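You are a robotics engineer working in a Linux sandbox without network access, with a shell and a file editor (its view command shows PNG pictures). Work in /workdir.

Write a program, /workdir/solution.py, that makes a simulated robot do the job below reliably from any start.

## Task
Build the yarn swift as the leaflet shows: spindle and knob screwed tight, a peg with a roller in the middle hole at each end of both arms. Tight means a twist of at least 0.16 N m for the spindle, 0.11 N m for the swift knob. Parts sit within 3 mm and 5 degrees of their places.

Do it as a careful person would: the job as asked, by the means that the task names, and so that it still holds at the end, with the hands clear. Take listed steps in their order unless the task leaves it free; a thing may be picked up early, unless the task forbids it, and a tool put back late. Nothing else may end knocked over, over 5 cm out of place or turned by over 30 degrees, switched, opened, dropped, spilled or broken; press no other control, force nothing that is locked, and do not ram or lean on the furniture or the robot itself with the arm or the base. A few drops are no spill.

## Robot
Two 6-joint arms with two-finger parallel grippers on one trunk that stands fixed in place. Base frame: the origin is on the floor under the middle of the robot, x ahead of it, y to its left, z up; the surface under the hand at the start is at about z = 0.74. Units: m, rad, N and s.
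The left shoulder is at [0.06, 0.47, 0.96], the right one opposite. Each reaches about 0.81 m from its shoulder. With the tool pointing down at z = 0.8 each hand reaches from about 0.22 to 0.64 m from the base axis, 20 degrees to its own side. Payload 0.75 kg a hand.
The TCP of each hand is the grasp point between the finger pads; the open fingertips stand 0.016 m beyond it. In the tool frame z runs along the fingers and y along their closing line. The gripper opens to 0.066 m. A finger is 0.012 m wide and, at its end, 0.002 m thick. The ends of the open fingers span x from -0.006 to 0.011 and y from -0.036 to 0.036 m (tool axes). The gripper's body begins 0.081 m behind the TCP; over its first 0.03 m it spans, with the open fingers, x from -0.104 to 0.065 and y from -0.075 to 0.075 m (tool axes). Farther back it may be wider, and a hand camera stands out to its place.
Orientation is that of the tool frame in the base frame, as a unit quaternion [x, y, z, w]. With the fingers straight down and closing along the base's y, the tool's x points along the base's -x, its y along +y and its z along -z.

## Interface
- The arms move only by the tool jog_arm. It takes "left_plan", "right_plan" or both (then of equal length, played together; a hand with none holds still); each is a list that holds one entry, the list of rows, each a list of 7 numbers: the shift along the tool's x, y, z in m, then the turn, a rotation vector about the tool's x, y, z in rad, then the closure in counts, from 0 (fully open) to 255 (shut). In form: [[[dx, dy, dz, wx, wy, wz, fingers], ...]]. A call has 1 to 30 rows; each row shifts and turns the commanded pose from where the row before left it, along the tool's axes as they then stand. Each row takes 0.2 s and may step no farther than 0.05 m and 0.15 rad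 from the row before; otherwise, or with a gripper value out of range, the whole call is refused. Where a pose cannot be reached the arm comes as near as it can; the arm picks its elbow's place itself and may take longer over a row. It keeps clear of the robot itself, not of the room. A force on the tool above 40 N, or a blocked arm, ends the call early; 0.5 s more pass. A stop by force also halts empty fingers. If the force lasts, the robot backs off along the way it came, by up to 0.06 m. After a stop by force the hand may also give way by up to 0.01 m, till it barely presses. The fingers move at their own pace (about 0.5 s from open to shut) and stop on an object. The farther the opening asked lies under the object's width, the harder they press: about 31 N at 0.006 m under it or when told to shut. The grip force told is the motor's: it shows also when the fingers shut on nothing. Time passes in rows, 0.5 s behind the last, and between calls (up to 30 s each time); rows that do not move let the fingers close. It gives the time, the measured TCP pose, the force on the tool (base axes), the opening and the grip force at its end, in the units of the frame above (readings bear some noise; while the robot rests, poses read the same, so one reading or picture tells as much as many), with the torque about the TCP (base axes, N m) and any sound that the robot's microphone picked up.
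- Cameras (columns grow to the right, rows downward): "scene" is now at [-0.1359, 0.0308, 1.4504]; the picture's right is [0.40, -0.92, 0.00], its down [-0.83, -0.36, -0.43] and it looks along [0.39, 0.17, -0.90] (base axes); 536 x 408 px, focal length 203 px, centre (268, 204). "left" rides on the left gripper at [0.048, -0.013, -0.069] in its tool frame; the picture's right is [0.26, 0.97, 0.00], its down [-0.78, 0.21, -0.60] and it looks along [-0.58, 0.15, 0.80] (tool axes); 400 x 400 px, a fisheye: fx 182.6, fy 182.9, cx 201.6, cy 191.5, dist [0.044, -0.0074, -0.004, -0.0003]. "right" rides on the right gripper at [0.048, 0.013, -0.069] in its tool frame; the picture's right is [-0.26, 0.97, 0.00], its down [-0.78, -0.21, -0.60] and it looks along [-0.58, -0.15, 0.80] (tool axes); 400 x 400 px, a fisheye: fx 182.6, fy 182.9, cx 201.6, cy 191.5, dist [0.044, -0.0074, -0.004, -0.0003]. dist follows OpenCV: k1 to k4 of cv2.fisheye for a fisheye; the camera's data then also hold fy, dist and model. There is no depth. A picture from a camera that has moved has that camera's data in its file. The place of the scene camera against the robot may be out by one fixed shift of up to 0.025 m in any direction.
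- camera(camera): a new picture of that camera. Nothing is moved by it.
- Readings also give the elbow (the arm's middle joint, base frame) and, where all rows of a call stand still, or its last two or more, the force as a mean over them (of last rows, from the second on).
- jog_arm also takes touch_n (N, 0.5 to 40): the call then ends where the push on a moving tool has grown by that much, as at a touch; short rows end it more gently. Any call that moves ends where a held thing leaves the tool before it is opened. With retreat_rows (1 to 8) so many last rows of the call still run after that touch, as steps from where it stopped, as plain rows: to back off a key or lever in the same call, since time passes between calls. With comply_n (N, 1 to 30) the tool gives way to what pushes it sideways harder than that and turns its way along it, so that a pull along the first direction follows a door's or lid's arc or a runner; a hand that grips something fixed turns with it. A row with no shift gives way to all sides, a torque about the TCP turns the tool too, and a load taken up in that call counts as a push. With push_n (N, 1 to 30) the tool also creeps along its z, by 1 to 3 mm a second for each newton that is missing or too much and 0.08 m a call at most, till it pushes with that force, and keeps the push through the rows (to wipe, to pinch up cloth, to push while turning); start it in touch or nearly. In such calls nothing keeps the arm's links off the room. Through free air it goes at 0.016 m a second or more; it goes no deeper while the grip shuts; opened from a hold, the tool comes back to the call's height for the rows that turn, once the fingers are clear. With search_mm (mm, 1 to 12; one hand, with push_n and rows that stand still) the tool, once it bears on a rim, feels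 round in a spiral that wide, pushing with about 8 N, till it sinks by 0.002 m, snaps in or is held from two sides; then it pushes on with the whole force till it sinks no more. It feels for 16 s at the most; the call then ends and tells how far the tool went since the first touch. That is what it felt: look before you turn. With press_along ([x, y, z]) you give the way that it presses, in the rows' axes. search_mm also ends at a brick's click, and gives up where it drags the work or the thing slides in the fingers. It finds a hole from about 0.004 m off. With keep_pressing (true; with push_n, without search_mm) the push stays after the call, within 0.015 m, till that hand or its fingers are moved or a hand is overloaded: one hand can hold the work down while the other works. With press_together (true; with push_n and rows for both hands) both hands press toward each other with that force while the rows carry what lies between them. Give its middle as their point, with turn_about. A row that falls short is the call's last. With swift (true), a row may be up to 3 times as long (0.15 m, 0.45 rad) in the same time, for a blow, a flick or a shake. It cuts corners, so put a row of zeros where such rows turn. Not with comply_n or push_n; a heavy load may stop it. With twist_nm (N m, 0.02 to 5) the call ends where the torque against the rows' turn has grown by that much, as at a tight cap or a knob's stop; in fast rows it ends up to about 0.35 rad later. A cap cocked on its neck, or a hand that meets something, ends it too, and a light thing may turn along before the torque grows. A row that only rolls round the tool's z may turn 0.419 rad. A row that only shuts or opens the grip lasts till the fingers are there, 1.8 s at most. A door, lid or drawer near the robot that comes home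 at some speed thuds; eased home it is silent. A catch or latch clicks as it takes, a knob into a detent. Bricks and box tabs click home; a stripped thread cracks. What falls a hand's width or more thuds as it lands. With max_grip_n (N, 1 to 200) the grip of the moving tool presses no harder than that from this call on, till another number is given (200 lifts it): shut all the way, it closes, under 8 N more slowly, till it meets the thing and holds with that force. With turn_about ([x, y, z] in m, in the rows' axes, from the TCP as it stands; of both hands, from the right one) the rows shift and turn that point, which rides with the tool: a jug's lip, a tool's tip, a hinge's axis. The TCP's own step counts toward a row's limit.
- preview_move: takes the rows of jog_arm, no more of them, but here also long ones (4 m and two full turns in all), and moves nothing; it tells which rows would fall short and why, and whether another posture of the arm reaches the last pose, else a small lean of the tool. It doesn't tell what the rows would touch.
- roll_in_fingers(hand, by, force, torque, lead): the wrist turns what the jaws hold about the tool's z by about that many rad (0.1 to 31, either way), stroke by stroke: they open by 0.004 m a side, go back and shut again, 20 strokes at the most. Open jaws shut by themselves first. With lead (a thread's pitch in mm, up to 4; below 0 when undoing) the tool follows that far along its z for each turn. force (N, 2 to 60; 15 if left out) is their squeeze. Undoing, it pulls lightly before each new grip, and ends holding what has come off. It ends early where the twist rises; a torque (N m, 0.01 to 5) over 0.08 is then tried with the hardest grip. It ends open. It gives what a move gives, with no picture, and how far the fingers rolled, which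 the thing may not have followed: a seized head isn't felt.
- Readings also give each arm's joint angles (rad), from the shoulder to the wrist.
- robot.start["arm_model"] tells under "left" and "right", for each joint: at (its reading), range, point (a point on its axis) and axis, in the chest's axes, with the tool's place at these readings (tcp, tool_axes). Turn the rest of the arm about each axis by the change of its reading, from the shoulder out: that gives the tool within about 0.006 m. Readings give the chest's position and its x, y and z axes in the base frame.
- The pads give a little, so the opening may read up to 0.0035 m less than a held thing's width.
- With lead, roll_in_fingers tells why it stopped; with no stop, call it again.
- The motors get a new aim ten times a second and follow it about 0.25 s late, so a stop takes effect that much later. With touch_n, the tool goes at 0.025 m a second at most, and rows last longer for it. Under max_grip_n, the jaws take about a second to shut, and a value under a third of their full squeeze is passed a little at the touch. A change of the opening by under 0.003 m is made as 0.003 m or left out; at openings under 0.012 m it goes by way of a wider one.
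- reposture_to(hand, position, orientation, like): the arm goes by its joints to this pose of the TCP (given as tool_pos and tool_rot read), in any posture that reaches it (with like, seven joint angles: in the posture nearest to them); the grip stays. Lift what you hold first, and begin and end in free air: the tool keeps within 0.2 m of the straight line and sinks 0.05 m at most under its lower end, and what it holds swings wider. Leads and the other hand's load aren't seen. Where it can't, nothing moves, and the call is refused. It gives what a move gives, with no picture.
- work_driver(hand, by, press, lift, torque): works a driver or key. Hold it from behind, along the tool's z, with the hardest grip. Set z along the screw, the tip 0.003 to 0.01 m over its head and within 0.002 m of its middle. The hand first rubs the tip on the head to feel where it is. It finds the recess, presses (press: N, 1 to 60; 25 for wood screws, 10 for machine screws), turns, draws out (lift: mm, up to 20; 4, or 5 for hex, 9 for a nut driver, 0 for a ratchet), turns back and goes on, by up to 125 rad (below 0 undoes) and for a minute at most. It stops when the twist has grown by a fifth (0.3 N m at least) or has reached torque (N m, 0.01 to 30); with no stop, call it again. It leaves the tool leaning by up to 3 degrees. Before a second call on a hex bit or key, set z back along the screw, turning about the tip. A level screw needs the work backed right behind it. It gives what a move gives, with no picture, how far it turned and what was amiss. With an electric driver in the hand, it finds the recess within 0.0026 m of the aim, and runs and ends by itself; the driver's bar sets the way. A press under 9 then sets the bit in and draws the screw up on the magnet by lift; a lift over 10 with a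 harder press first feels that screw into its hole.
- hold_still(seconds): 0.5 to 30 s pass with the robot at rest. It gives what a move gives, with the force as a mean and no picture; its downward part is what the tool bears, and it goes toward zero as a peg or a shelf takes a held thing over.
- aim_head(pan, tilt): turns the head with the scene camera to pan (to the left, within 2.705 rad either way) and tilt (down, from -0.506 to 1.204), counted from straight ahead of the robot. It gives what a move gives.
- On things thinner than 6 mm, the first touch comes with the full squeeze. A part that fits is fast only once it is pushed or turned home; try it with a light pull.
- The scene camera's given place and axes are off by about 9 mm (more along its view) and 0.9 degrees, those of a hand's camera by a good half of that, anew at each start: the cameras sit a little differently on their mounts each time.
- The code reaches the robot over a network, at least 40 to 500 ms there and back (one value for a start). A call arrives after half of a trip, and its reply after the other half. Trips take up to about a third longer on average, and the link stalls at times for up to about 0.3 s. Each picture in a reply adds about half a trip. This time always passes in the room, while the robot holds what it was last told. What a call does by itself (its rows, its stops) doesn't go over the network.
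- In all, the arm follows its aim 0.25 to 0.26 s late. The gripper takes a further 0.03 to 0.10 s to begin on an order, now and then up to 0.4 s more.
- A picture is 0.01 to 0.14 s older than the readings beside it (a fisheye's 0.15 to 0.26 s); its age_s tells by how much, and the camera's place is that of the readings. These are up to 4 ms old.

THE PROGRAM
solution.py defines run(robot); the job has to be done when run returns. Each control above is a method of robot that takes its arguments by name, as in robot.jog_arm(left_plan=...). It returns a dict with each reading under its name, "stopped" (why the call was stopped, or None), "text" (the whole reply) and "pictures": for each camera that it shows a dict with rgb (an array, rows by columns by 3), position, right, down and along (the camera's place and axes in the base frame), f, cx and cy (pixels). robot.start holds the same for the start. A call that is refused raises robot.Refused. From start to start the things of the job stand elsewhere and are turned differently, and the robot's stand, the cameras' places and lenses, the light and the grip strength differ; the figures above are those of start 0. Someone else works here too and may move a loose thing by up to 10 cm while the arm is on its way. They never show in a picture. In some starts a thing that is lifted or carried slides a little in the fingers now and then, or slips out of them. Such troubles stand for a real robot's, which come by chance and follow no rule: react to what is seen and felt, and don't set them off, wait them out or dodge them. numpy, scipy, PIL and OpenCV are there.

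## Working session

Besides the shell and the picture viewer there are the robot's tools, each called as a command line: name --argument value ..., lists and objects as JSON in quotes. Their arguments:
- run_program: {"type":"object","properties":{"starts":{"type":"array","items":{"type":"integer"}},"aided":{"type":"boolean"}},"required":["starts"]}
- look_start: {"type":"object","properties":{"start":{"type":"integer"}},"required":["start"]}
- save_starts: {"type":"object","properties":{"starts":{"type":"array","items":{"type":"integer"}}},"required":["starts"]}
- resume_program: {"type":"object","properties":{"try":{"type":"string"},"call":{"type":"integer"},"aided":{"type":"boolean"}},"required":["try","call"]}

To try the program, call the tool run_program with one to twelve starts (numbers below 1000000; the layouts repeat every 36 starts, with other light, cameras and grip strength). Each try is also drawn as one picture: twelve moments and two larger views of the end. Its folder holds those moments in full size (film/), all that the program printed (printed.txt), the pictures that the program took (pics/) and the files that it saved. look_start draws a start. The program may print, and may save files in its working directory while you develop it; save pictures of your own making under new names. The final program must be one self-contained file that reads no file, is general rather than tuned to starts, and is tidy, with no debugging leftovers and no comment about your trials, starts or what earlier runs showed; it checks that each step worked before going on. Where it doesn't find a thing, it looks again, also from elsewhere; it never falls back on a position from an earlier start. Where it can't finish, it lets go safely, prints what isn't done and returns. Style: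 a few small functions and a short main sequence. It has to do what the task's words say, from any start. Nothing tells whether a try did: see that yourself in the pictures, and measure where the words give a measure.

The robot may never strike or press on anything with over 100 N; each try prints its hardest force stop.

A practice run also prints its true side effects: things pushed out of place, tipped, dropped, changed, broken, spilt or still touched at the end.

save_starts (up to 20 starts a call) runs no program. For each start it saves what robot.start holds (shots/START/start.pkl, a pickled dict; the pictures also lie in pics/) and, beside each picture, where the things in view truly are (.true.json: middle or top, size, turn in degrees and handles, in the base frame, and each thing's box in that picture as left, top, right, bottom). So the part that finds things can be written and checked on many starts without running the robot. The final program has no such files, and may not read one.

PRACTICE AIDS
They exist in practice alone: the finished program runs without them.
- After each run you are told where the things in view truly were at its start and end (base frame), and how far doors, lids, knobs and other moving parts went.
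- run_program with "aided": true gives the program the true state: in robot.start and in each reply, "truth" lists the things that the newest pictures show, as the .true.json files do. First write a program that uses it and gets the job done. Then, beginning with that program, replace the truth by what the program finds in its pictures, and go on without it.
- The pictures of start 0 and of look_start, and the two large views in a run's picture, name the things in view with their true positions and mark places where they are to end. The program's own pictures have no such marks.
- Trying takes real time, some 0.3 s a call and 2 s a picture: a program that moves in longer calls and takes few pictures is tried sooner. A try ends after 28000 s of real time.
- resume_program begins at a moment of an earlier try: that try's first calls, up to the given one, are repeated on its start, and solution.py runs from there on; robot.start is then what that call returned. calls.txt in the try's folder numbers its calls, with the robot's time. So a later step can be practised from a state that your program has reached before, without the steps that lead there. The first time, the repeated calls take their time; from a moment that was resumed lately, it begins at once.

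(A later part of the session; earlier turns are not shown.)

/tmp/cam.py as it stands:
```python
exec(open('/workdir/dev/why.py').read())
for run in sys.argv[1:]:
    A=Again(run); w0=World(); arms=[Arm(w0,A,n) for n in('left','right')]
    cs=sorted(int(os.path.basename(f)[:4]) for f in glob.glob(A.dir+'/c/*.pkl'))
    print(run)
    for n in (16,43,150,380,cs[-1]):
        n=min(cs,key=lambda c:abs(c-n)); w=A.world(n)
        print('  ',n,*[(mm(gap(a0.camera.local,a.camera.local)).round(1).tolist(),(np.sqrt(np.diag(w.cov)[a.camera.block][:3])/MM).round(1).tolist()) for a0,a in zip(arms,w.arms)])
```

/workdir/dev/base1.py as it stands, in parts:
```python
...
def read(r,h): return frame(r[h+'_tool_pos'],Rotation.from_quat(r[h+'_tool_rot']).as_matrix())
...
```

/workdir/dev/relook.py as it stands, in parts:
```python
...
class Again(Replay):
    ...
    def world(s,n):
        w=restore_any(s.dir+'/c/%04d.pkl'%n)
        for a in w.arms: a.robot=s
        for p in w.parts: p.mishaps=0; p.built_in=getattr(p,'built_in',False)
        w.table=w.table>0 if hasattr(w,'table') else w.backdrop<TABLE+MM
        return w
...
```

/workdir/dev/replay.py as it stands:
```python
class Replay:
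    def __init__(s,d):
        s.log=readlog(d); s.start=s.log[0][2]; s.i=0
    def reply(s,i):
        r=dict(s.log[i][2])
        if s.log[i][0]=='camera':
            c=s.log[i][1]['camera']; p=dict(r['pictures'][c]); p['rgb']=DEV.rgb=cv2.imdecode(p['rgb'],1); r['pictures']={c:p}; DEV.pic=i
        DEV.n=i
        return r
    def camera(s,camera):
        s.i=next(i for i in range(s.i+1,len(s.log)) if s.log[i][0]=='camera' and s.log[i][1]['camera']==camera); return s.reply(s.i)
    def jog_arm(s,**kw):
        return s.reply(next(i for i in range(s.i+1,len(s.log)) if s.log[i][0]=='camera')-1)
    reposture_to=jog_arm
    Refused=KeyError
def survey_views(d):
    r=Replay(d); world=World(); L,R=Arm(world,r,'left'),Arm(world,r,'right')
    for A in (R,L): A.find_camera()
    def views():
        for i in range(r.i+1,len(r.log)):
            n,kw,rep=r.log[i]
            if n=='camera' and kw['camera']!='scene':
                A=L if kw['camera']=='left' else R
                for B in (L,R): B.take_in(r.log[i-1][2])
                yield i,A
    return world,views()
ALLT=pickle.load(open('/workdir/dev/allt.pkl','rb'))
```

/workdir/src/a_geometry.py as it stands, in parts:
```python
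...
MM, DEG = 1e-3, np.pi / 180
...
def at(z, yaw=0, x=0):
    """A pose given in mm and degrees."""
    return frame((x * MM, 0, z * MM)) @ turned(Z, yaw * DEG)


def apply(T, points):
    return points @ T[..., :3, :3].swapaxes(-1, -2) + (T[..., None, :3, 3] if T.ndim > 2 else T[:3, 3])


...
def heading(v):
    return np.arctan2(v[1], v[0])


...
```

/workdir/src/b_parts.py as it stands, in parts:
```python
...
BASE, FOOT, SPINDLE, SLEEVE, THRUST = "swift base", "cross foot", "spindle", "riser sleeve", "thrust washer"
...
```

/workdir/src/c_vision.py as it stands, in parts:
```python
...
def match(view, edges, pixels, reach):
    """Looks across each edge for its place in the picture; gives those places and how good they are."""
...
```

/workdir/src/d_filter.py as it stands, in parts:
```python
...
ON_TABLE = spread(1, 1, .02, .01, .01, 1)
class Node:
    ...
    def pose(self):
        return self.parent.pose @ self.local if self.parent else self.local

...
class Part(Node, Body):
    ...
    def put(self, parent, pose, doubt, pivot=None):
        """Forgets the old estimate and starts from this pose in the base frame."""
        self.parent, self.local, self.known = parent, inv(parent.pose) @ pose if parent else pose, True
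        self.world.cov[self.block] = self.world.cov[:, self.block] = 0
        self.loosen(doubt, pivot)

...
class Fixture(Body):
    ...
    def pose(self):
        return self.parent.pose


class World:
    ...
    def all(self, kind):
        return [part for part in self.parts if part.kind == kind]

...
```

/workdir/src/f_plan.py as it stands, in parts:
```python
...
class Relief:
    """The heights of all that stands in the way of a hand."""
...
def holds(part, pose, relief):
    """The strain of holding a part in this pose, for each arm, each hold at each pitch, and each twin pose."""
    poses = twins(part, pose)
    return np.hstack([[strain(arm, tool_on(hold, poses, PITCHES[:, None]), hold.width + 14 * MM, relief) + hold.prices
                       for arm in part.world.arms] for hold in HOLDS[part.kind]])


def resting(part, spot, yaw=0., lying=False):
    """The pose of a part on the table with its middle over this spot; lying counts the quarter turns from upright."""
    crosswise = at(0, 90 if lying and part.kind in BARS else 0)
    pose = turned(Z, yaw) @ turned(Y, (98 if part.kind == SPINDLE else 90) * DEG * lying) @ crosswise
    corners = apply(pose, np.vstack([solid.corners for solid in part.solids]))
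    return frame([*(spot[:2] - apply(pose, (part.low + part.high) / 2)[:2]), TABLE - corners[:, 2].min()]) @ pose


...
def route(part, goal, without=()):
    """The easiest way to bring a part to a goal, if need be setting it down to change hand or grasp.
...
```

```bash
cd /workdir && cat src/d_filter.py src/i_work.py; cat dev/dry.py | head -60; cat dev/worlds.py | head -40
```

```text
# ---------------------------------------------------------------- the filter

ON_TABLE = spread(1, 1, .02, .01, .01, 1)


class Node:
    """A pose, relative to a parent, that the filter estimates."""

    def __init__(self, world, parent, local, doubt):
        self.world, self.parent, self.local = world, parent, local
        self.block = slice(len(world.cov), len(world.cov) + len(doubt))
        world.cov = np.pad(world.cov, (0, len(doubt)))
        world.cov[self.block, self.block] = np.diag(doubt ** 2)
        world.nodes.append(self)

    @property
    def pose(self):
        return self.parent.pose @ self.local if self.parent else self.local

    def corrected(self, local, step):
        return nudge(local, step)

    def lever(self):
        """The step of this pose, about the origin, for a change of each of the filter's numbers."""
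        lever = self.parent.lever() if self.parent else np.zeros((6, len(self.world.cov)))
        lever[:, self.block] = about(self.pose[:3, 3], self.parent.pose[:3, :3] if self.parent else np.eye(3))
        return lever


class Part(Node, Body):
    """A thing on the table (no parent), in a hand or in the swift."""

    def __init__(self, world, kind):
        Node.__init__(self, world, None, np.eye(4), ON_TABLE)
        Body.__init__(self, SHAPES[kind])
        self.kind, self.known, self.missing, self.loose, self.handled = kind, False, True, False, False
        self.seat, self.shown, self.found, self.votes, self.mishaps = None, 0., 0., 0., 0

    @property
    def centre(self):
        return apply(self.pose, (self.low + self.high) / 2)

    def put(self, parent, pose, doubt, pivot=None):
        """Forgets the old estimate and starts from this pose in the base frame."""
        self.parent, self.local, self.known = parent, inv(parent.pose) @ pose if parent else pose, True
        self.world.cov[self.block] = self.world.cov[:, self.block] = 0
        self.loosen(doubt, pivot)

    def build_in(self, height):
        """Takes the part to be centred and level on its parent from now on."""
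        local = frame(height * Z) @ turned(Z, heading(self.local[:3, 0]))
        self.put(self.parent, self.parent.pose @ local, spread(.2, .2, .1, .1, .1, 1.5))
        self.built_in = True

    def loosen(self, doubt, pivot=None):
        """Allows for a shift of this size, and a turn about the pivot, in the parent's axes."""
        lever = np.eye(6) if pivot is None else about(pivot - self.local[:3, 3])
        self.world.cov[self.block, self.block] += lever * doubt ** 2 @ lever.T
        self.loose = True

    def tie_to(self, camera):
        """Makes a place that was read off a picture share the errors of that camera."""
        lever, sight = inv(about(self.pose[:3, 3])) @ camera.lever(), self.centre - camera.pose[:3, 3]
        lever[:3] -= np.outer(sight / sight[2], lever[2])
        lever[3:5] = 0
        mixing = np.eye(len(self.world.cov))
        mixing[self.block] += lever
        self.world.cov = mixing @ self.world.cov @ mixing.T

    def turn_round(self):
        """Counts a symmetric part's ends the other way round."""
        self.local = self.local @ turned(Z, np.pi)
        for child in self.world.parts:
            if child.parent is self:
                child.local = turned(Z, np.pi) @ child.local

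    def lineage(self):
        """This part and those that carry it, down to the one on the table or in a hand."""
        return [self] + (self.parent.lineage() if isinstance(self.parent, Part) else [])

    def family(self):
        return [self] + [part for child in self.world.parts if child.parent is self for part in child.family()]


class Fixture(Body):
    """Solids that ride on a hand."""

    def __init__(self, arm, solids):
        super().__init__(solids)
        self.parent, self.lever = arm, arm.lever

    @property
    def pose(self):
        return self.parent.pose


class World:
    """All estimated poses and their covariance."""

    def __init__(self):
        self.nodes, self.cov, self.random = [], np.zeros((0, 0)), np.random.default_rng(0)
        self.parts = [Part(self, kind) for kind in [*SHAPES, *[PEG, ROLLER] * 3]]
        self.arms, self.bare, self.backdrop, self.table = [], 0, TABLE, np.ones(GRID, bool)

    def known(self, but=()):
        return [part for part in self.parts if part.known and part not in but]

    def all(self, kind):
        return [part for part in self.parts if part.kind == kind]

    def is_table(self, points):
        column, row = np.moveaxis(cells(points), -1, 0)
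        return self.table[row, column]

    def memory(self):
        return self.cov.copy(), [vars(node).copy() for node in self.nodes]

    def recall(self, memory):
        self.cov = memory[0].copy()
        for node, state in zip(self.nodes, memory[1]):
            vars(node).update(state)

    def fit(self, view, bodies, needed=.35):
        """Corrects the estimate by the outlines of these bodies; gives those that the picture confirms."""
        before, others = [node.local for node in self.nodes], self.known(but=bodies)
        levers = np.array([body.lever() for body in bodies]) - view.camera.lever()
        change, trusted = np.zeros(len(self.cov)), np.ones(len(bodies), bool)

        def residuals():
            poses = np.array([body.pose for body in bodies])[edges["owner"]]
            edges["point"] = np.einsum("nij,nj->ni", poses[:, :3, :3], edges["local"]) + poses[:, :3, 3]
            pixels, slope = slopes(view, edges)
            return ((places - pixels) * edges["normal"]).sum(1), slope

        def solve(slack):
            miss, slope = residuals()
            weight = good * edges["weight"] * edges["sure"] / (1 + (miss / slack) ** 2) / .8 ** 2
            information, pull = np.zeros_like(self.cov), np.zeros_like(change)
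            for number in np.flatnonzero(trusted):
                own = edges["owner"] == number
                weighed = levers[number].T @ (slope[own].T * weight[own])
                information += weighed @ slope[own] @ levers[number]
                pull += weighed @ miss[own]
            cov = np.linalg.solve(np.eye(len(change)) + self.cov @ information, self.cov)
            change[:] = cov @ (pull + information @ change)
            for node, local in zip(self.nodes, before):
                node.local = node.corrected(local, change[node.block])
            return (cov + cov.T) / 2

        edges = outline(view, bodies, others)
        for body in bodies:
            body.shown = body.found = 0.0
        if len(edges) < 8:
            return []
        values, vectors = np.linalg.eigh(self.cov)
        draws = vectors * np.sqrt(values.clip(0)) @ self.random.standard_normal((len(values), 500))
        start = search(view, edges, 1.3 * (levers @ draws).swapaxes(1, 2))
        for reach in (4, 3, 2):
            if reach < 4 and len(again := outline(view, bodies, others)) >= 8:
                edges, start = again, again["pixel"]
            places, good = match(view, edges, start, reach)
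            solve(99 if reach == 4 else reach / 3)
            solve(reach / 4)
        found = (abs(residuals()[0]) < 1) * (good / .6).clip(0, 1)
        for number, body in enumerate(bodies):
            own = edges["owner"] == number
            body.shown = edges["weight"][own] @ edges["sure"][own]
            body.found = share_found(body, edges[own], found[own])
            trusted[number] = body.shown > 8 and body.found > needed
        self.cov = solve(.5)
        note(view, edges, found)  #dev
        return list(itertools.compress(bodies, trusted))

    def follow(self, view):
        """Fits the parts that should lie still, then one by one those that may have moved."""
        groups = {None: []}
        for part in sorted(self.known(), key=lambda part: len(part.lineage())):
            groups.setdefault(next((other for other in part.lineage() if other.loose), None), []).append(part)
        seen = [part for group in groups.values() if group for part in self.fit(view, group)]
        for part in seen:
            part.loosen(.08 * ON_TABLE)
            doubtful = part.shown < 15 or part.found < .85 and not part.parent and part.family() == [part]
            part.loose, part.missing = False, part.missing and part.handled and doubtful
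        for part in self.known(but=seen):
            plain = part.shown > 25 and norm(gap(view.camera.pose, part.pose)[:2]) < .25
            vouched = part.kind != RACK and any(member.found > .5 for member in part.family())
            part.missing |= plain and part.found < .25 and part.parent is None and not vouched
        return seen


# ---------------------------------------------------------------- screwing, pressing and turning

SWING = 2.6  # rad that the wrist turns to either side


def stroke(arm, part, level, push, idle, goal, step):
    """Grips a screw part anew and turns it clockwise until the twist beyond the idle one reaches the goal.

    Gives the highest such twist that was felt steadily, and adds the readings of free running to idle.
    """
    def tools(angles):
        point = np.r_[part.pose[:2, 3], part.parent.pose[2, 3] + level]
        return frame(point) @ turned(Z, heading(point - shoulder(arm.side)) + angles) @ DOWN @ frame(-TIP)

    loose = HOLDS[part.kind][0].width + 16 * MM
    if norm(apply(arm.pose, TIP) - apply(tools(0), TIP)) > .01:
        go(arm, raised(tools(SWING), .1))
        arm.grip(loose)
        see(arm, part, 0)
    else:
        arm.run(arm.joints_for(raised(tools(np.arange(SWING, arm.joints[5] - .14, -.14)[::-1]), .003)))
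    arm.approach(raised(tools(SWING), .02), .5)
    see(arm, part, .3)
    arm.approach(tools(SWING), .5)
    arm.grip(0)
    angle, best, heavy = SWING, 0., 0.
    while angle > step - SWING and best < goal and heavy < 1.2:
        arm.run(arm.joints_for(tools(angle - step * np.array([1, 2, 3]) / 3)), push)
        angle, twist = angle - step, arm.twist - np.median(idle)
        if twist > .07:
            twist = arm.steady_twist() - np.median(idle)
        if twist > .06:
            best, heavy, step = max(best, twist), heavy + step, .1
            say('twist', angle, twist, arm.force, (apply(arm.pose, TIP)[2] - TABLE) / MM)  #dev
        elif not heavy:
            idle.append(arm.twist)
    say('STROKE', part.kind, part.local[2, 3] / MM, 'turned', SWING - angle, 'idle', np.median(idle), 'best', best, arm.force, (apply(arm.pose, TIP)[2] - TABLE) / MM, arm.opening / MM)  #dev
    arm.line(arm.pose)
    arm.grip(loose)
    unsettle(part)
    return best


def screw_tight(arm, part, home, level, push, needed):
    """Screws a part down to its home height until two strokes have felt more than the needed twist."""
    idle, twists = [.04], []

    def attempt():
        goal, left = needed + max(.065 - .01 * len(twists), .01), part.local[2, 3] - home * MM
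        twists.append(stroke(arm, part, level * MM, push, idle, goal, .1 if twists else .25 if left < 2 * MM else .42))
        if twists[-1] < .1:
            twists.clear()
            part.local = raised(part.local, -np.clip(left, 0, .8 * MM))
        return sum(twist > goal for twist in twists) > 1 and part.local[2, 3] < (home + min(len(twists), 4)) * MM

    persist(arm.world, attempt, 20)
    arm.line(raised(arm.pose, top_of(part) + .02 - apply(arm.pose, TIP)[2]), .01)
    part.build_in(home * MM)
    sees(arm, part, .3)
    checkpoint(arm.world, 'tight ' + part.kind)  #dev


class Notch(Seat):
    """The foot's close seat in the base, which is too light to be felt for.

    The foot straddles the base beside the notch, dips one edge in, pushes the far wall along a little and is levelled.
    """

    beside, stages = frame(-7 * MM * Y), [raised(turned(X, -18 * DEG), .01)]
    dip = 5.5  # mm over its place; a little lower at each further try

    def receive(self, arm, tool):
        arm.line(raised(tool, .014), .003)
        say('astride', mm(gap(tool, arm.pose)), arm.force)  #dev
        if height_over(arm, tool) > .017:
            return False
        keys, edge = [(0, 14, 0), (0, self.dip, 18), (10, self.dip, 15), (15, self.dip - .5, 0)], np.array([0, 14, 10]) * MM
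        self.dip = max(self.dip - 1.5, 2.5)
        course = np.vstack([np.linspace(*pair, 9)[1:] for pair in zip(keys, keys[1:])])
        steps = [frame(edge + (shift * Y + height * Z) * MM) @ turned(X, -roll * DEG) for shift, height, roll in course]
        tools = self.pose @ steps @ frame(-edge) @ inv(self.pose) @ tool
        arm.run(arm.joints_for(tools))
        say('levelled', mm(gap(tools[-1], arm.pose)), arm.force)  #dev
        self.parent.local = frame(self.miss(arm.load)[:3] * (1, 1, 0)) @ self.parent.local
        return super().receive(arm, raised(tools[-1], -.005))


class Hole(Seat):
    """A peg's tight hole in one of the swift's arms, which dips under a push."""

    def __init__(self, bar, x):
        super().__init__(bar, at(4, 0, x), 16)

    def has(self, peg):
        """Whether the peg stands in the hole, deep or not."""
        miss = self.miss(peg)
        return peg.parent is self.parent and not peg.missing and norm(miss[:2]) < 4 * MM and norm(miss[3:5]) < 12 * DEG

    def bear_down(self, arm, tool, most, wiggle, beyond):
        """Pushes harder and harder toward this pose of the tool, going along with the dip; tells if the peg went in."""
        hub, mouth = apply(self.parent.pose, .01 * Z), apply(self.pose, .01 * Z)
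        axis, turns = unit(np.cross(Z, mouth - hub)), np.arange(1, 13) * np.pi / 4
        leans = frame(R=rot(np.c_[np.cos(turns), np.sin(turns), 0 * turns] * np.sin(turns / 3)[:, None] * wiggle * DEG))

        def dipped(degrees, height, lean=np.eye(4)):
            return frame(hub) @ turned(axis, degrees * DEG) @ frame(mouth - hub) @ lean @ frame(-mouth) @ raised(tool, height)

        proud = height_over(arm, tool)
        arm.run(arm.joints_for(dipped(np.linspace(1, 4.5, 6), proud)))
        for push in np.arange(2, most + 1, 1.5):
            dip = 5 + .15 * push
            try:
                arm.run(arm.joints_for(dipped(dip, height_over(arm, dipped(dip, 0)), leans)), push)
            except Trouble:
                if proud > 12 * MM:
                    raise
                break  # backing off with the peg stuck in its hole would drag the swift along
            proud = height_over(arm, dipped(dip, 0))
            say('press', push, proud / MM, arm.force, near_truth(self.pose[:3, 3]))  #dev
            if proud < -beyond or push > 6 and proud > 14.5 * MM:
                break
        arm.run(arm.joints_for(dipped(np.linspace(dip - 1, .5, 6), proud)))
        return proud < 14.5 * MM

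    def receive(self, arm, tool):
        arm.line(raised(tool, 11 * MM), .003)
        return self.bear_down(arm, tool, most=14, wiggle=3, beyond=4 * MM)

    def expect(self, peg):
        peg.put(self.parent, raised(self.pose, MM), spread(.2, .2, 3, 1.5, 1.5, 0))


def press(peg, hole):
    """Pushes a peg, which the grip could not get all the way in, on with the shut fingertips."""
    world, top = peg.world, apply(hole.pose, peg.high * Z)
    ways = [(arm, facing(arm, top, heading(top - shoulder(arm.side)) / DEG, tilt) @ frame(-TIP - X * min(tilt / 2, 4) * MM))
            for arm in world.arms for tilt in (0, 8, 16, 24, 32, 40)]
    relief = Relief(world, but=[peg])
    arm, tool = min(ways, key=lambda way: strain(way[0], raised(way[1], [.05]), 0, relief) + norm(way[0].pose[:3, 3] - top))

    def over_top(height):
        return frame(apply(peg.pose, peg.high * Z) - top + height * Z) @ tool

    go(arm, over_top(.035))
    arm.grip(WIDE)
    see_from_both_sides(arm, peg)
    say('PRESSED', mm(hole.miss(peg)), near_truth(top))  #dev
    if hole.miss(peg)[2] < 2.2 * MM or not hole.has(peg):
        return hole.has(peg)
    peg.mishaps += 1
    arm.grip(0)
    for trust in (1, .5):
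        arm.approach(over_top(.025), trust)
    see(arm, peg, .3)
    arm.approach(over_top(.004), .5)
    arm.line(over_top(-.002), .002)
    hole.bear_down(arm, over_top(-hole.miss(peg)[2]), most=21.5, wiggle=.7, beyond=peg.mishaps * MM)
    arm.line(raised(tool, .045), .006)
    arm.grip(.03)
    hole.expect(peg)
    unsettle(peg)
    see(arm, peg, 0)
    return False


def turn_arms(arm, pale, yaw):
    """Turns the swift's arms, one of them between the open fingers, to this heading on the base."""
    def attempt():
        angle = wrap(yaw - heading(pale.local[:3, 0]))
        if abs(angle) < 3 * DEG:
            return True
        hub = frame(pale.pose[:3, 3]) @ turned(Z, heading(pale.pose[:3, 0]))
        cages = turned(Z, np.arange(4) * np.pi / 2)[:, None] @ frame((.075, 0, .011)) @ turned(Z, [0, np.pi]) @ DOWN @ frame(-TIP)
        arcs = hub @ turned(Z, angle * np.sin(np.linspace(0, np.pi / 2, int(abs(angle) / .06) + 4))) @ np.vstack(cages)[:, None]
        relief = Relief(arm.world)
        arc = arcs[np.argmin(strain(arm, arcs[:, 0], .045, relief) + strain(arm, raised(arcs, .1), .045, relief).max(1))]
        grasp = inv(pale.pose) @ arc[0]
        bar = pale if abs(grasp[0, 3]) > abs(grasp[1, 3]) else arm.world.all(RED)[0]
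        go(arm, raised(arc[0], .05))
        arm.grip(.05)
        see(arm, bar, 0)
        arm.approach(raised(pale.pose @ grasp, .02), 1)
        arm.line(pale.pose @ grasp, .005)
        arm.grip(.031)
        pale.local = pale.local @ turned(Z, angle)
        arm.run(arm.joints_for(arc))
        arm.grip(.05)
        arm.line(raised(arm.pose, .05), .01)
        unsettle(pale)
        see(arm, bar, 0)
        say('TURNED', heading(pale.local[:3, 0]) / DEG)  #dev

    persist(arm.world, attempt)


# ---------------------------------------------------------------- the place for the swift

def choose_site(base, foot):
    """A pose for the base where the arms can turn, both hands reach one end, and little has to be moved."""
    world = base.world
    small = [part for part in world.parts if part.kind not in OBLONG and part.parent is None]
    spots = lattice((.39, .04, TABLE), (.5, .34, TABLE), .01)
    sites = frame(spots)[:, None] @ turned(Z, np.arange(-200, -20, 7.5) * DEG)
    fixed, everything = Relief(world, but=[base, foot, *small, *world.all(SPINDLE)]), Relief(world, but=[base, *small])
    sweep = np.vstack(apply(turned(Z, np.arange(120) * 3 * DEG), lattice((.06, 0, .06), (.196, 0, .06), .02)))
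    cost = 2. * ~everything.bare_under(base, sites, .02)
    for margin, price in ((.008, NEVER), (.016, 1), (.03, .3)):
        cost += price * ((fixed.room(spots[:, None] + sweep, margin) < 0)[:, None] | ~fixed.bare_under(base, sites, margin)
                         | ~fixed.bare_under(foot, sites @ at(0, 90), margin))
    offsets = abs(apply(inv(sites), np.array([part.centre for part in small]))[..., :2])
    cost += .4 * ((offsets.max(-1) < .19) & (offsets.min(-1) < .055)).sum(-1)
    for point, side, reach in ((.15 * X, -1, .55), (0 * X, 1, .5)):
        cost += 12 * (norm((apply(sites, point[None]) - shoulder(side))[..., 0, :2], axis=-1) - reach).clip(0)
    say('SITE', cost.min(), mm(gap(np.eye(4), np.vstack(sites)[cost.argmin()])))  #dev
    if cost.min() >= NEVER:
        raise DeadEnd("there is no room for the swift")
    return np.vstack(sites)[cost.argmin()]


def built_before(part, site):
    """The pose that a loose part will have in the swift, and the relief once all that comes before it is in place."""
    places = [(BASE, at(0)), (FOOT, at(0, 90)), (SPINDLE, at(7)), (SLEEVE, at(36)), (THRUST, at(56)), (PALE, at(64)),
              (RED, at(64, 90)), (WASHER, at(84)), (KNOB, at(101))]
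    places += [(kind, at(z, yaw) @ at(0, 0, 150)) for kind, z in ((PEG, 68), (ROLLER, 84)) for yaw in (90, 180, 270, 0)]
    bodies = [Body(SHAPES[kind], site @ local) for kind, local in places]
    turn = max(number for number, (kind, _) in enumerate(places) if kind == part.kind)
    return bodies[turn].pose, Relief(part.world, but=[part], more=bodies[:turn])


def lay_ready(part, goal, then, in_the_way=False):
    """Moves a part to where it will be easy to fetch in a later relief, unless it is that already and not in the way."""
    first, last = holds(part, part.pose, Relief(part.world, but=[part])).min(2), holds(part, goal, then).min(2)
    staying = (holds(part, part.pose, then).min(2) + last).min() + NEVER * in_the_way
    if staying < 3:
        return
    places, best = stopovers(part, then), (staying, None)
    for place in places:
        there = holds(part, place, then).min(2)
        best = min(best, (min((first + there).min(), 5) / 2 + min((there + last).min(), 9 + there.min()), place), key=lambda way: way[0])
    say('ASIDE', part.kind, staying, len(places), best[0])  #dev
    if best[1] is not None:
        bring(part, Seat(None, best[1]))
    elif in_the_way:
        raise DeadEnd(f"there is no room to put the {part.kind} aside")


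def clear_site(world, site):
    """Moves aside the parts that lie where the stand will be."""
    for part in world.parts[::-1]:
        if part.kind not in (BASE, PALE, RED, RACK) and part.parent is None:
            ground = CORNER + CELL * np.argwhere(heights_of([part]).T > TABLE + MM)
            x, y = abs((ground - site[:2, 3]) @ site[:2, :2]).T
            covered = (x < .145) & (y < .029) | (part.kind != FOOT) & ((y < .145) & (x < .029) | (np.hypot(x, y) < .075))
            if covered.any():
                lay_ready(part, *built_before(part, site), in_the_way=True)


def fetch_from_under_arms(part, goal):
    """Turns the swift's arms away while a part under them is moved aside; tells if that was possible."""
    world, pale = part.world, part.world.all(PALE)[0]
    if not pale.built_in or part.parent or not part.seat.parent:
        return False
    before, standing, cost = pale.local, [Body(member.solids, member.pose) for member in pale.family()], {}
    for angle in (30, -30, 45, -45, 15, -15):
        pale.local = before @ turned(Z, angle * DEG)
        cost[heading(pale.local[:3, 0])] = route(part, part.seat.pose)[0]
    pale.local, yaw = before, min(cost, key=cost.get)
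    say('UNDER ARMS', part.kind, np.array(list(cost.values())))  #dev
    if cost[yaw] < NEVER:
        turn_arms(world.arms[0], pale, yaw)
        lay_ready(part, goal, Relief(world, but=[part], more=standing), in_the_way=True)
        turn_arms(world.arms[0], pale, heading(before[:3, 0]))
    return cost[yaw] < NEVER


exec(open('/workdir/dev/lib.py').read()); exec(open('/workdir/dev/replay.py').read()); exec(open('/workdir/dev/worlds.py').read())
DEV.save=False; os.chdir('/tmp')
short=lambda k: k.split()[0][:3] if k in(PALE,RED,THRUST) else k.split()[-1][:3]
def say(*a):
    if a[0]=='SITE': O.append('site %.1f %s'%(a[1],a[2][[0,1,5]].round()))
    if a[0]=='ASIDE': O.append('A')
    if a[0]=='route': DEV.cost=a[2]
    if a[0]=='MAKE WAY': O.append('WAY')
    if a[0]=='TROUBLE': raise Enough(a[1])
def take(arm,part,grasp): part.put(arm,part.pose,GRIPPED); DEV.arm=arm
def put_down(arm,part,seat):
    part.put(seat.parent,seat.pose,ON_TABLE)
    if seat.parent is None and part.kind!=BASE or DEV.cost>1.5: O.append('%s:%s%.1f'%(short(part.kind),arm.name[0],DEV.cost))
def checkpoint(*a): pass
def screw_tight(arm,part,home,**k): part.local=at(home)
def press(peg,seat): peg.local=seat.local; return True
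def turn_arms(arm,pale,yaw): pale.local=at(64,yaw/DEG)
for s in map(int,sys.argv[1:]):
    f='/workdir/dev/w/%d.pkl'%s
    world=restore_any(f) if os.path.exists(f) else truth_world(s); O=[]; t=time.process_time()
    if not all(p.known for p in world.parts): start_number=lambda:s; from_truth2=None; world=truth_world(s)
    for p in world.parts:
        if not p.known: p.put(None,resting(p,np.array([.23,-.1 if p.kind!=KNOB else -.3]),0,p.kind==SPINDLE),ON_TABLE)
        if p.kind==PEG or p.kind==SPINDLE and p.pose[2,2]>.7: p.put(world.all(RACK)[0],p.pose,ON_TABLE)
        p.missing=False; p.mishaps=0
    world.mishaps=0
    if sum(peg.local[0, 3] for peg in world.all(PEG)) < 0: world.all(RACK)[0].turn_round()
    try:
        for step in STEPS[1:]: step(world)
    except (Trouble,DeadEnd,Enough) as e: O.append('!!'+str(e))
    print(s,'%.0fs'%(time.process_time()-t),*O,flush=True)
def truth_world(s):
    global start_number
    r=Replay('/workdir/runs/030_start108'); world=World(); L,R=Arm(world,r,'left'),Arm(world,r,'right')
    start_number=lambda:s; from_truth(world); return world
def get_world(s):
    if s<12 and s not in(0,): return restore_any('/tmp/w%d.pkl'%(108+s))
    return truth_world(s)
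def restore_any(path):
    u=Unpick(open(path,'rb')); u.robot=None; return u.load()
```

View /workdir/view/p285963.png

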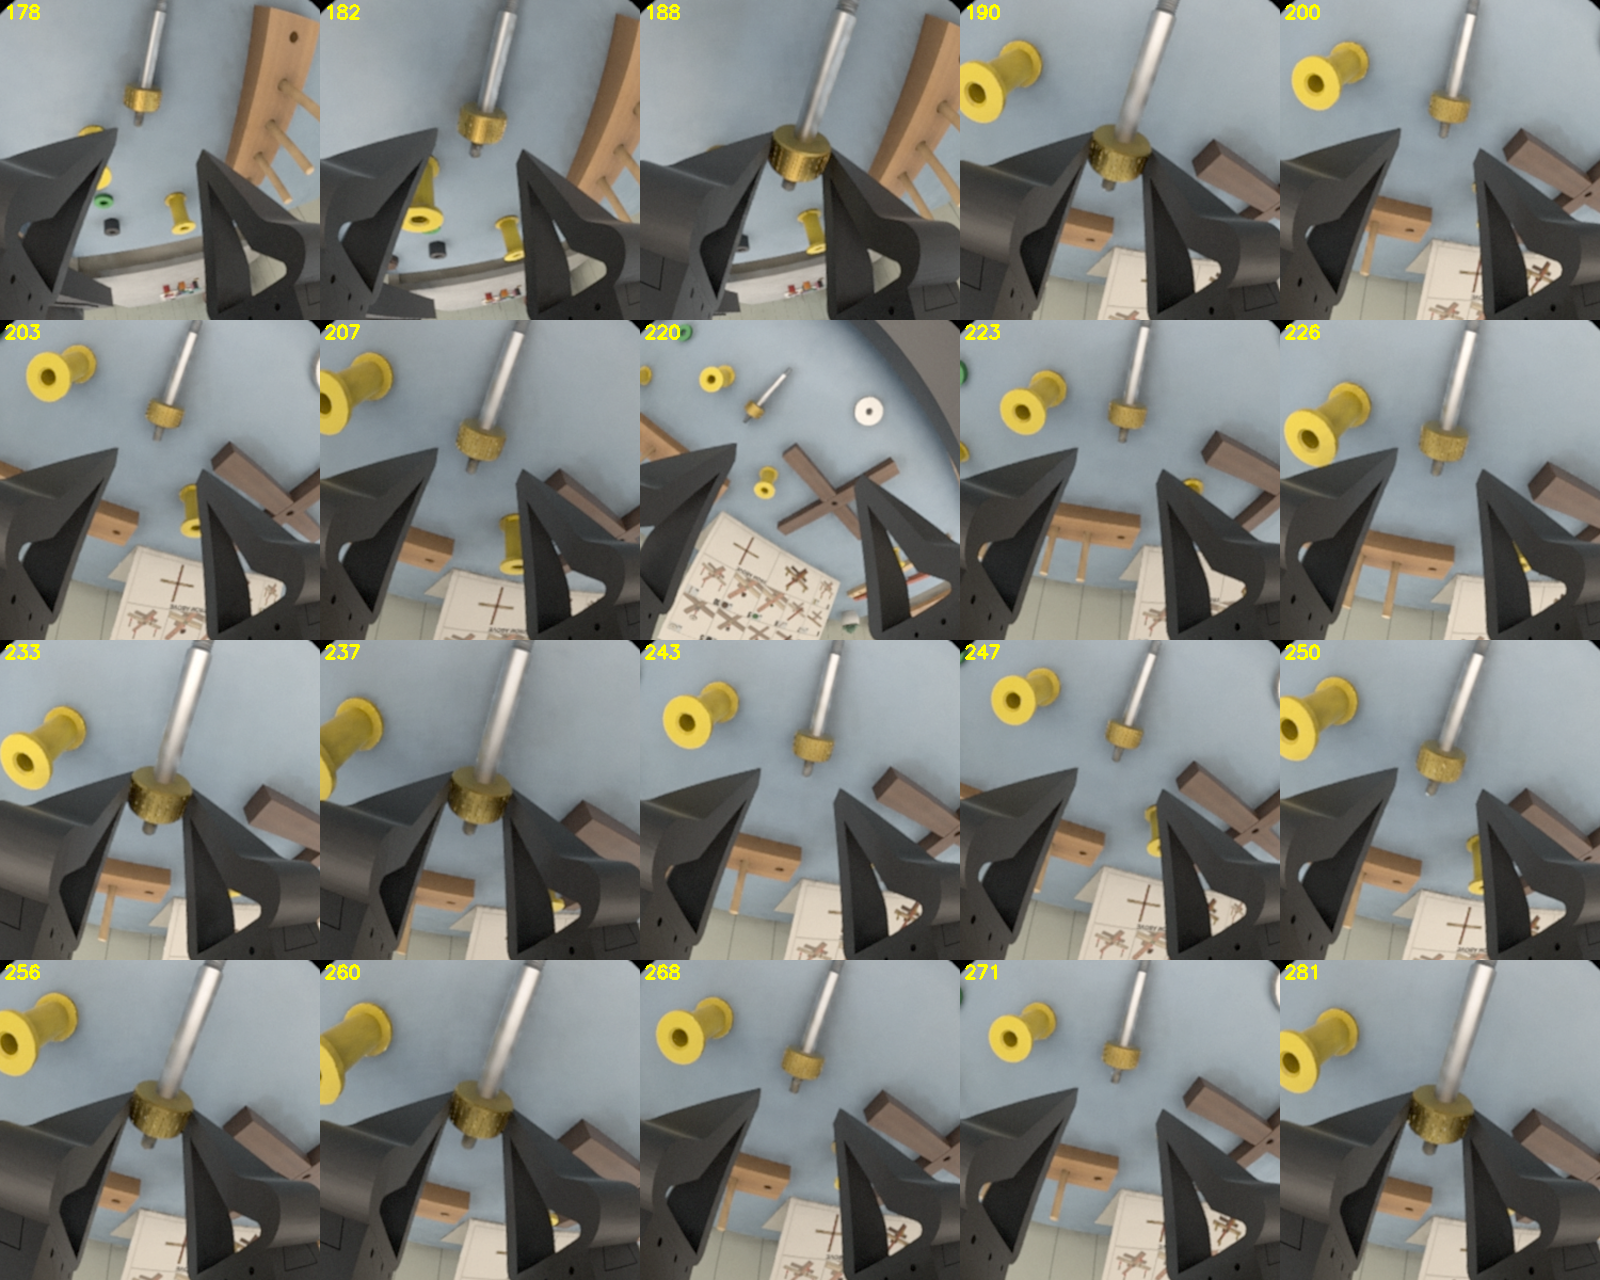

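```bash
cd /workdir; cat dev/relook.py dev/lib.py; ls -d runs/0[56]*start* | while read d; do n=${d##*start}; n=${n%%_*}; [ $((n%36)) = 28 ] && echo $d $(ls $d | tr '\n' ' '); done
```

```text
exec(open('/workdir/dev/lib.py').read()); exec(open('/workdir/dev/replay.py').read()); exec(open('/workdir/dev/worlds.py').read())
os.makedirs('/tmp/re',exist_ok=True); os.chdir('/tmp/re')
def say(*a): pass
class Again(Replay):
    def __init__(s,name,first=0):
        s.dir=glob.glob('/workdir/runs/'+name)[0]; Replay.__init__(s,s.dir); s.log=[None]*first+s.log
    def world(s,n):
        w=restore_any(s.dir+'/c/%04d.pkl'%n)
        for a in w.arms: a.robot=s
        for p in w.parts: p.mishaps=0; p.built_in=getattr(p,'built_in',False)
        w.table=w.table>0 if hasattr(w,'table') else w.backdrop<TABLE+MM
        return w
    def look(s,w,n):
        arm=w.arms[s.log[n][1]['camera']=='right']; k=n-1
        while s.log[k][0]=='camera': k-=1
        for a in w.arms: a.take_in(s.log[k][2])
        s.i=n-1; return arm,_look(arm)
    def truth(s,n,name):
        for k in range(n,0,-1):
            t=[t for t in s.log[k][2].get('truth') or [] if t['name']==name]
            if t: return t
def tilt(p): return np.degrees(np.arccos(p.pose[2,2]))
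import os; os.environ['OPENBLAS_NUM_THREADS']='1'
import glob,sys
sys.path.insert(0,'/workdir/dev')
from cam import readlog
for f in sorted(glob.glob('/workdir/src/*.py'))+['/workdir/dev/harness.py']: exec(compile(open(f).read(),f,'exec'))
os.path.exists('/workdir/view/a.png') and os.remove('/workdir/view/a.png')
runs/060_start3628 c calls.txt film film.png log.pkl log.txt o pics printed.txt solution.py
runs/063_start5032 calls.txt film film.png pics printed.txt solution.py
```

```bash
cd /workdir && grep -nE "CHECKPOINT|route spindle" runs/060_start3628/log.txt | head -12; grep -hE "route spindle" runs/06[0-2]*/log.txt | awk '{print $5,$7,$8,$10,$12}' | sort -n | tr '\n' ';'
cat > /tmp/t1.py <<'E'
exec(open('/workdir/dev/relook.py').read())
A=Again('060_start3628')
import re
n=[int(re.match(r'\[(\d+)',l).group(1)) for l in open(A.dir+'/log.txt') if 'CHECKPOINT after lay_cross' in l][0]
w=A.world(n)
for p in w.parts: print(p.kind,(p.centre/MM).round(),round(heading(p.pose[:3,0])/DEG),p.parent and p.parent.kind)
E
python3 /tmp/t1.py
```

```text
80:[45 112] CHECKPOINT after survey
148:[97 219] CHECKPOINT done yarn roller
204:[142 291] CHECKPOINT done swift base
252:[177 352] CHECKPOINT done cross foot
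253:[178 352] CHECKPOINT after lay_cross
255:[178 352] route spindle 5.431 stop 9 left pitch 90.0 width 28.0
279:[200 392] route spindle 4.872 stop 0 left pitch -65.0 width 28.0
322:[233 460] CHECKPOINT done spindle
454:[479 833] CHECKPOINT tight spindle
455:[480 833] CHECKPOINT after fit_spindle
605:[569 976] CHECKPOINT done riser sleeve
649:[601 1028] CHECKPOINT done thrust washer
0.124 0 left 102.0 28.0;0.223 0 left -10.0 28.0;0.896 0 left 90.0 28.0;0.966 0 left -20.0 28.0;1.049 0 left -78.0 28.0;1.052 0 left -78.0 28.0;1.234 0 left 78.0 28.0;2.294 0 left -35.0 28.0;2.968 0 left 45.0 28.0;3.136 0 left -55.0 28.0;3.153 0 left -55.0 28.0;3.352 0 left -45.0 28.0;3.371 0 left -45.0 28.0;3.518 0 left -55.0 28.0;3.674 0 left 45.0 28.0;3.716 0 left -55.0 28.0;3.73 0 left -55.0 28.0;3.736 0 left -55.0 28.0;3.742 0 left -55.0 28.0;3.743 0 left -55.0 28.0;3.748 0 left -55.0 28.0;3.752 0 left -55.0 28.0;3.753 0 left -55.0 28.0;3.759 0 left -55.0 28.0;3.769 0 left -55.0 28.0;3.778 0 left -55.0 28.0;3.791 0 left -55.0 28.0;3.825 0 left 45.0 28.0;3.863 0 left 45.0 28.0;4.061 0 left -65.0 28.0;4.069 0 left 45.0 28.0;4.085 0 left -65.0 28.0;4.09 0 left -65.0 28.0;4.116 0 left -45.0 28.0;4.483 0 right -55.0 28.0;4.498 0 left -65.0 28.0;4.685 0 right 45.0 28.0;4.872 0 left -65.0 28.0;4.895 0 right -45.0 28.0;4.924 0 left -65.0 28.0;5.179 18 left -102.0 28.0;5.203 0 left -65.0 28.0;5.293 18 left -102.0 28.0;5.339 24 left 102.0 28.0;5.399 28 left 102.0 28.0;5.431 9 left 90.0 28.0;5.474 20 left -102.0 28.0;5.522 0 left -65.0 28.0;5.561 18 left -90.0 28.0;5.601 0 left -55.0 28.0;5.606 3 left -55.0 28.0;5.611 3 left -55.0 28.0;5.678 3 right -90.0 28.0;5.75 9 right -102.0 28.0;5.766 18 left -90.0 28.0;5.785 20 left -102.0 28.0;5.814 24 left 102.0 28.0;5.833 6 left 45.0 28.0;5.953 3 right -90.0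 28.0;6.104 0 left -55.0 28.0;6.141 3 left -55.0 28.0;6.148 22 left -90.0 28.0;6.156 3 left -55.0 28.0;6.205 22 left 115.0 28.0;6.211 21 left 102.0 28.0;6.249 45 right 90.0 28.0;6.296 27 left 115.0 28.0;6.325 18 left -102.0 28.0;6.487 6 left 45.0 28.0;6.566 5 right -102.0 28.0;6.572 20 left -115.0 28.0;6.735 29 left 115.0 28.0;6.911 45 right 115.0 28.0;7.432 6 left 45.0 28.0;7.462 32 left -115.0 28.0;7.806 5 right 102.0 28.0;7.816 6 right -125.0 28.0;7.902 22 left 135.0 28.0;10.046 6 right -125.0 8.0;11.228 1 right 102.0 8.0;11.473 1 right 102.0 8.0;11.802 18 left -78.0 28.0;1000.0 0 left 0.0 28.0;1000.0 0 left 0.0 28.0;1000.0 0 left 0.0 28.0;1000.0 0 left 0.0 28.0;1000.0 0 left 0.0 28.0;1000.0 0 left 0.0 28.0;swift base [393. 202. 750.] -102 None
cross foot [393. 202. 750.] -13 swift base
pale arm [463. 565. 750.] 180 None
red arm [490. 678. 750.] 158 None
spindle [398.  -8. 750.] -121 None
riser sleeve [ 300. -229.  750.] 2 None
thrust washer [241. 126. 744.] 3 None
top washer [ 311. -166.  744.] 0 None
swift knob [ 206. -252.  750.] 3 None
wooden peg [ 507. -126.  787.] 86 peg block
yarn roller [431.  79. 765.] 0 None
peg block [511. -81. 751.] -94 None
wooden peg [510. -81. 787.] 86 peg block
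yarn roller [417. 470. 765.] -75 None
wooden peg [514. -36. 787.] 86 peg block
yarn roller [335. -71. 765.] 3 None
wooden peg [ 503. -171.  787.] 86 peg block
yarn roller [ 405. -204.  765.] 1 None
```

```bash
cd /workdir; cat > /tmp/t1.py <<'E'
exec(open('/workdir/dev/relook.py').read())
A=Again('060_start3628')
w=A.world(178)
def say(*a):
    if a[0]=='route': print(*a)
sp=w.all(SPINDLE)[0]; base=w.all(BASE)[0]
goal=base.pose@at(7)
for xy,yaw in (((.327,.005),175),((.324,.006),180),((.327,.005),185),((.33,.0),170),((.33,.01),190)):
    sp.put(None,resting(sp,np.array(xy),yaw*DEG,True),ON_TABLE)
    relief=Relief(w,but=[sp]); first,last=holds(sp,sp.pose,relief),holds(sp,goal,relief).min(2)
    print(xy,yaw,'direct',(first.min(2)+last).min())
    for m in (0,2):
        sp.mishaps=m; t=time.process_time(); r=route(sp,goal)
        if r[-1] is not None: print('   stop',apply(r[-1],(sp.low+sp.high)/2)/MM,heading(r[-1][:3,2])/DEG,time.process_time()-t)
E
python3 /tmp/t1.py
```

```text
(0.327, 0.005) 175 direct 3.693053750370484
route spindle 3.693053750370484 stop 0 left pitch 45.0 width 28.0
route spindle 3.9809993929082257 stop 0 left pitch 45.0 width 28.0
(0.324, 0.006) 180 direct 3.693985607297466
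route spindle 3.693985607297466 stop 0 left pitch 45.0 width 28.0
route spindle 3.7507255749770767 stop 0 left pitch 45.0 width 28.0
(0.327, 0.005) 185 direct 3.8365536049541618
route spindle 3.8365536049541618 stop 0 left pitch 45.0 width 28.0
route spindle 4.213419837233158 stop 0 left pitch 45.0 width 28.0
(0.33, 0.0) 170 direct 3.6932782849914965
route spindle 3.6932782849914965 stop 0 left pitch 45.0 width 28.0
route spindle 4.605261724365633 stop 0 left pitch 45.0 width 28.0
(0.33, 0.01) 190 direct 3.9263298441896275
route spindle 3.9263298441896275 stop 0 left pitch 45.0 width 28.0
route spindle 4.54055718879549 stop 0 left pitch 45.0 width 28.0
```

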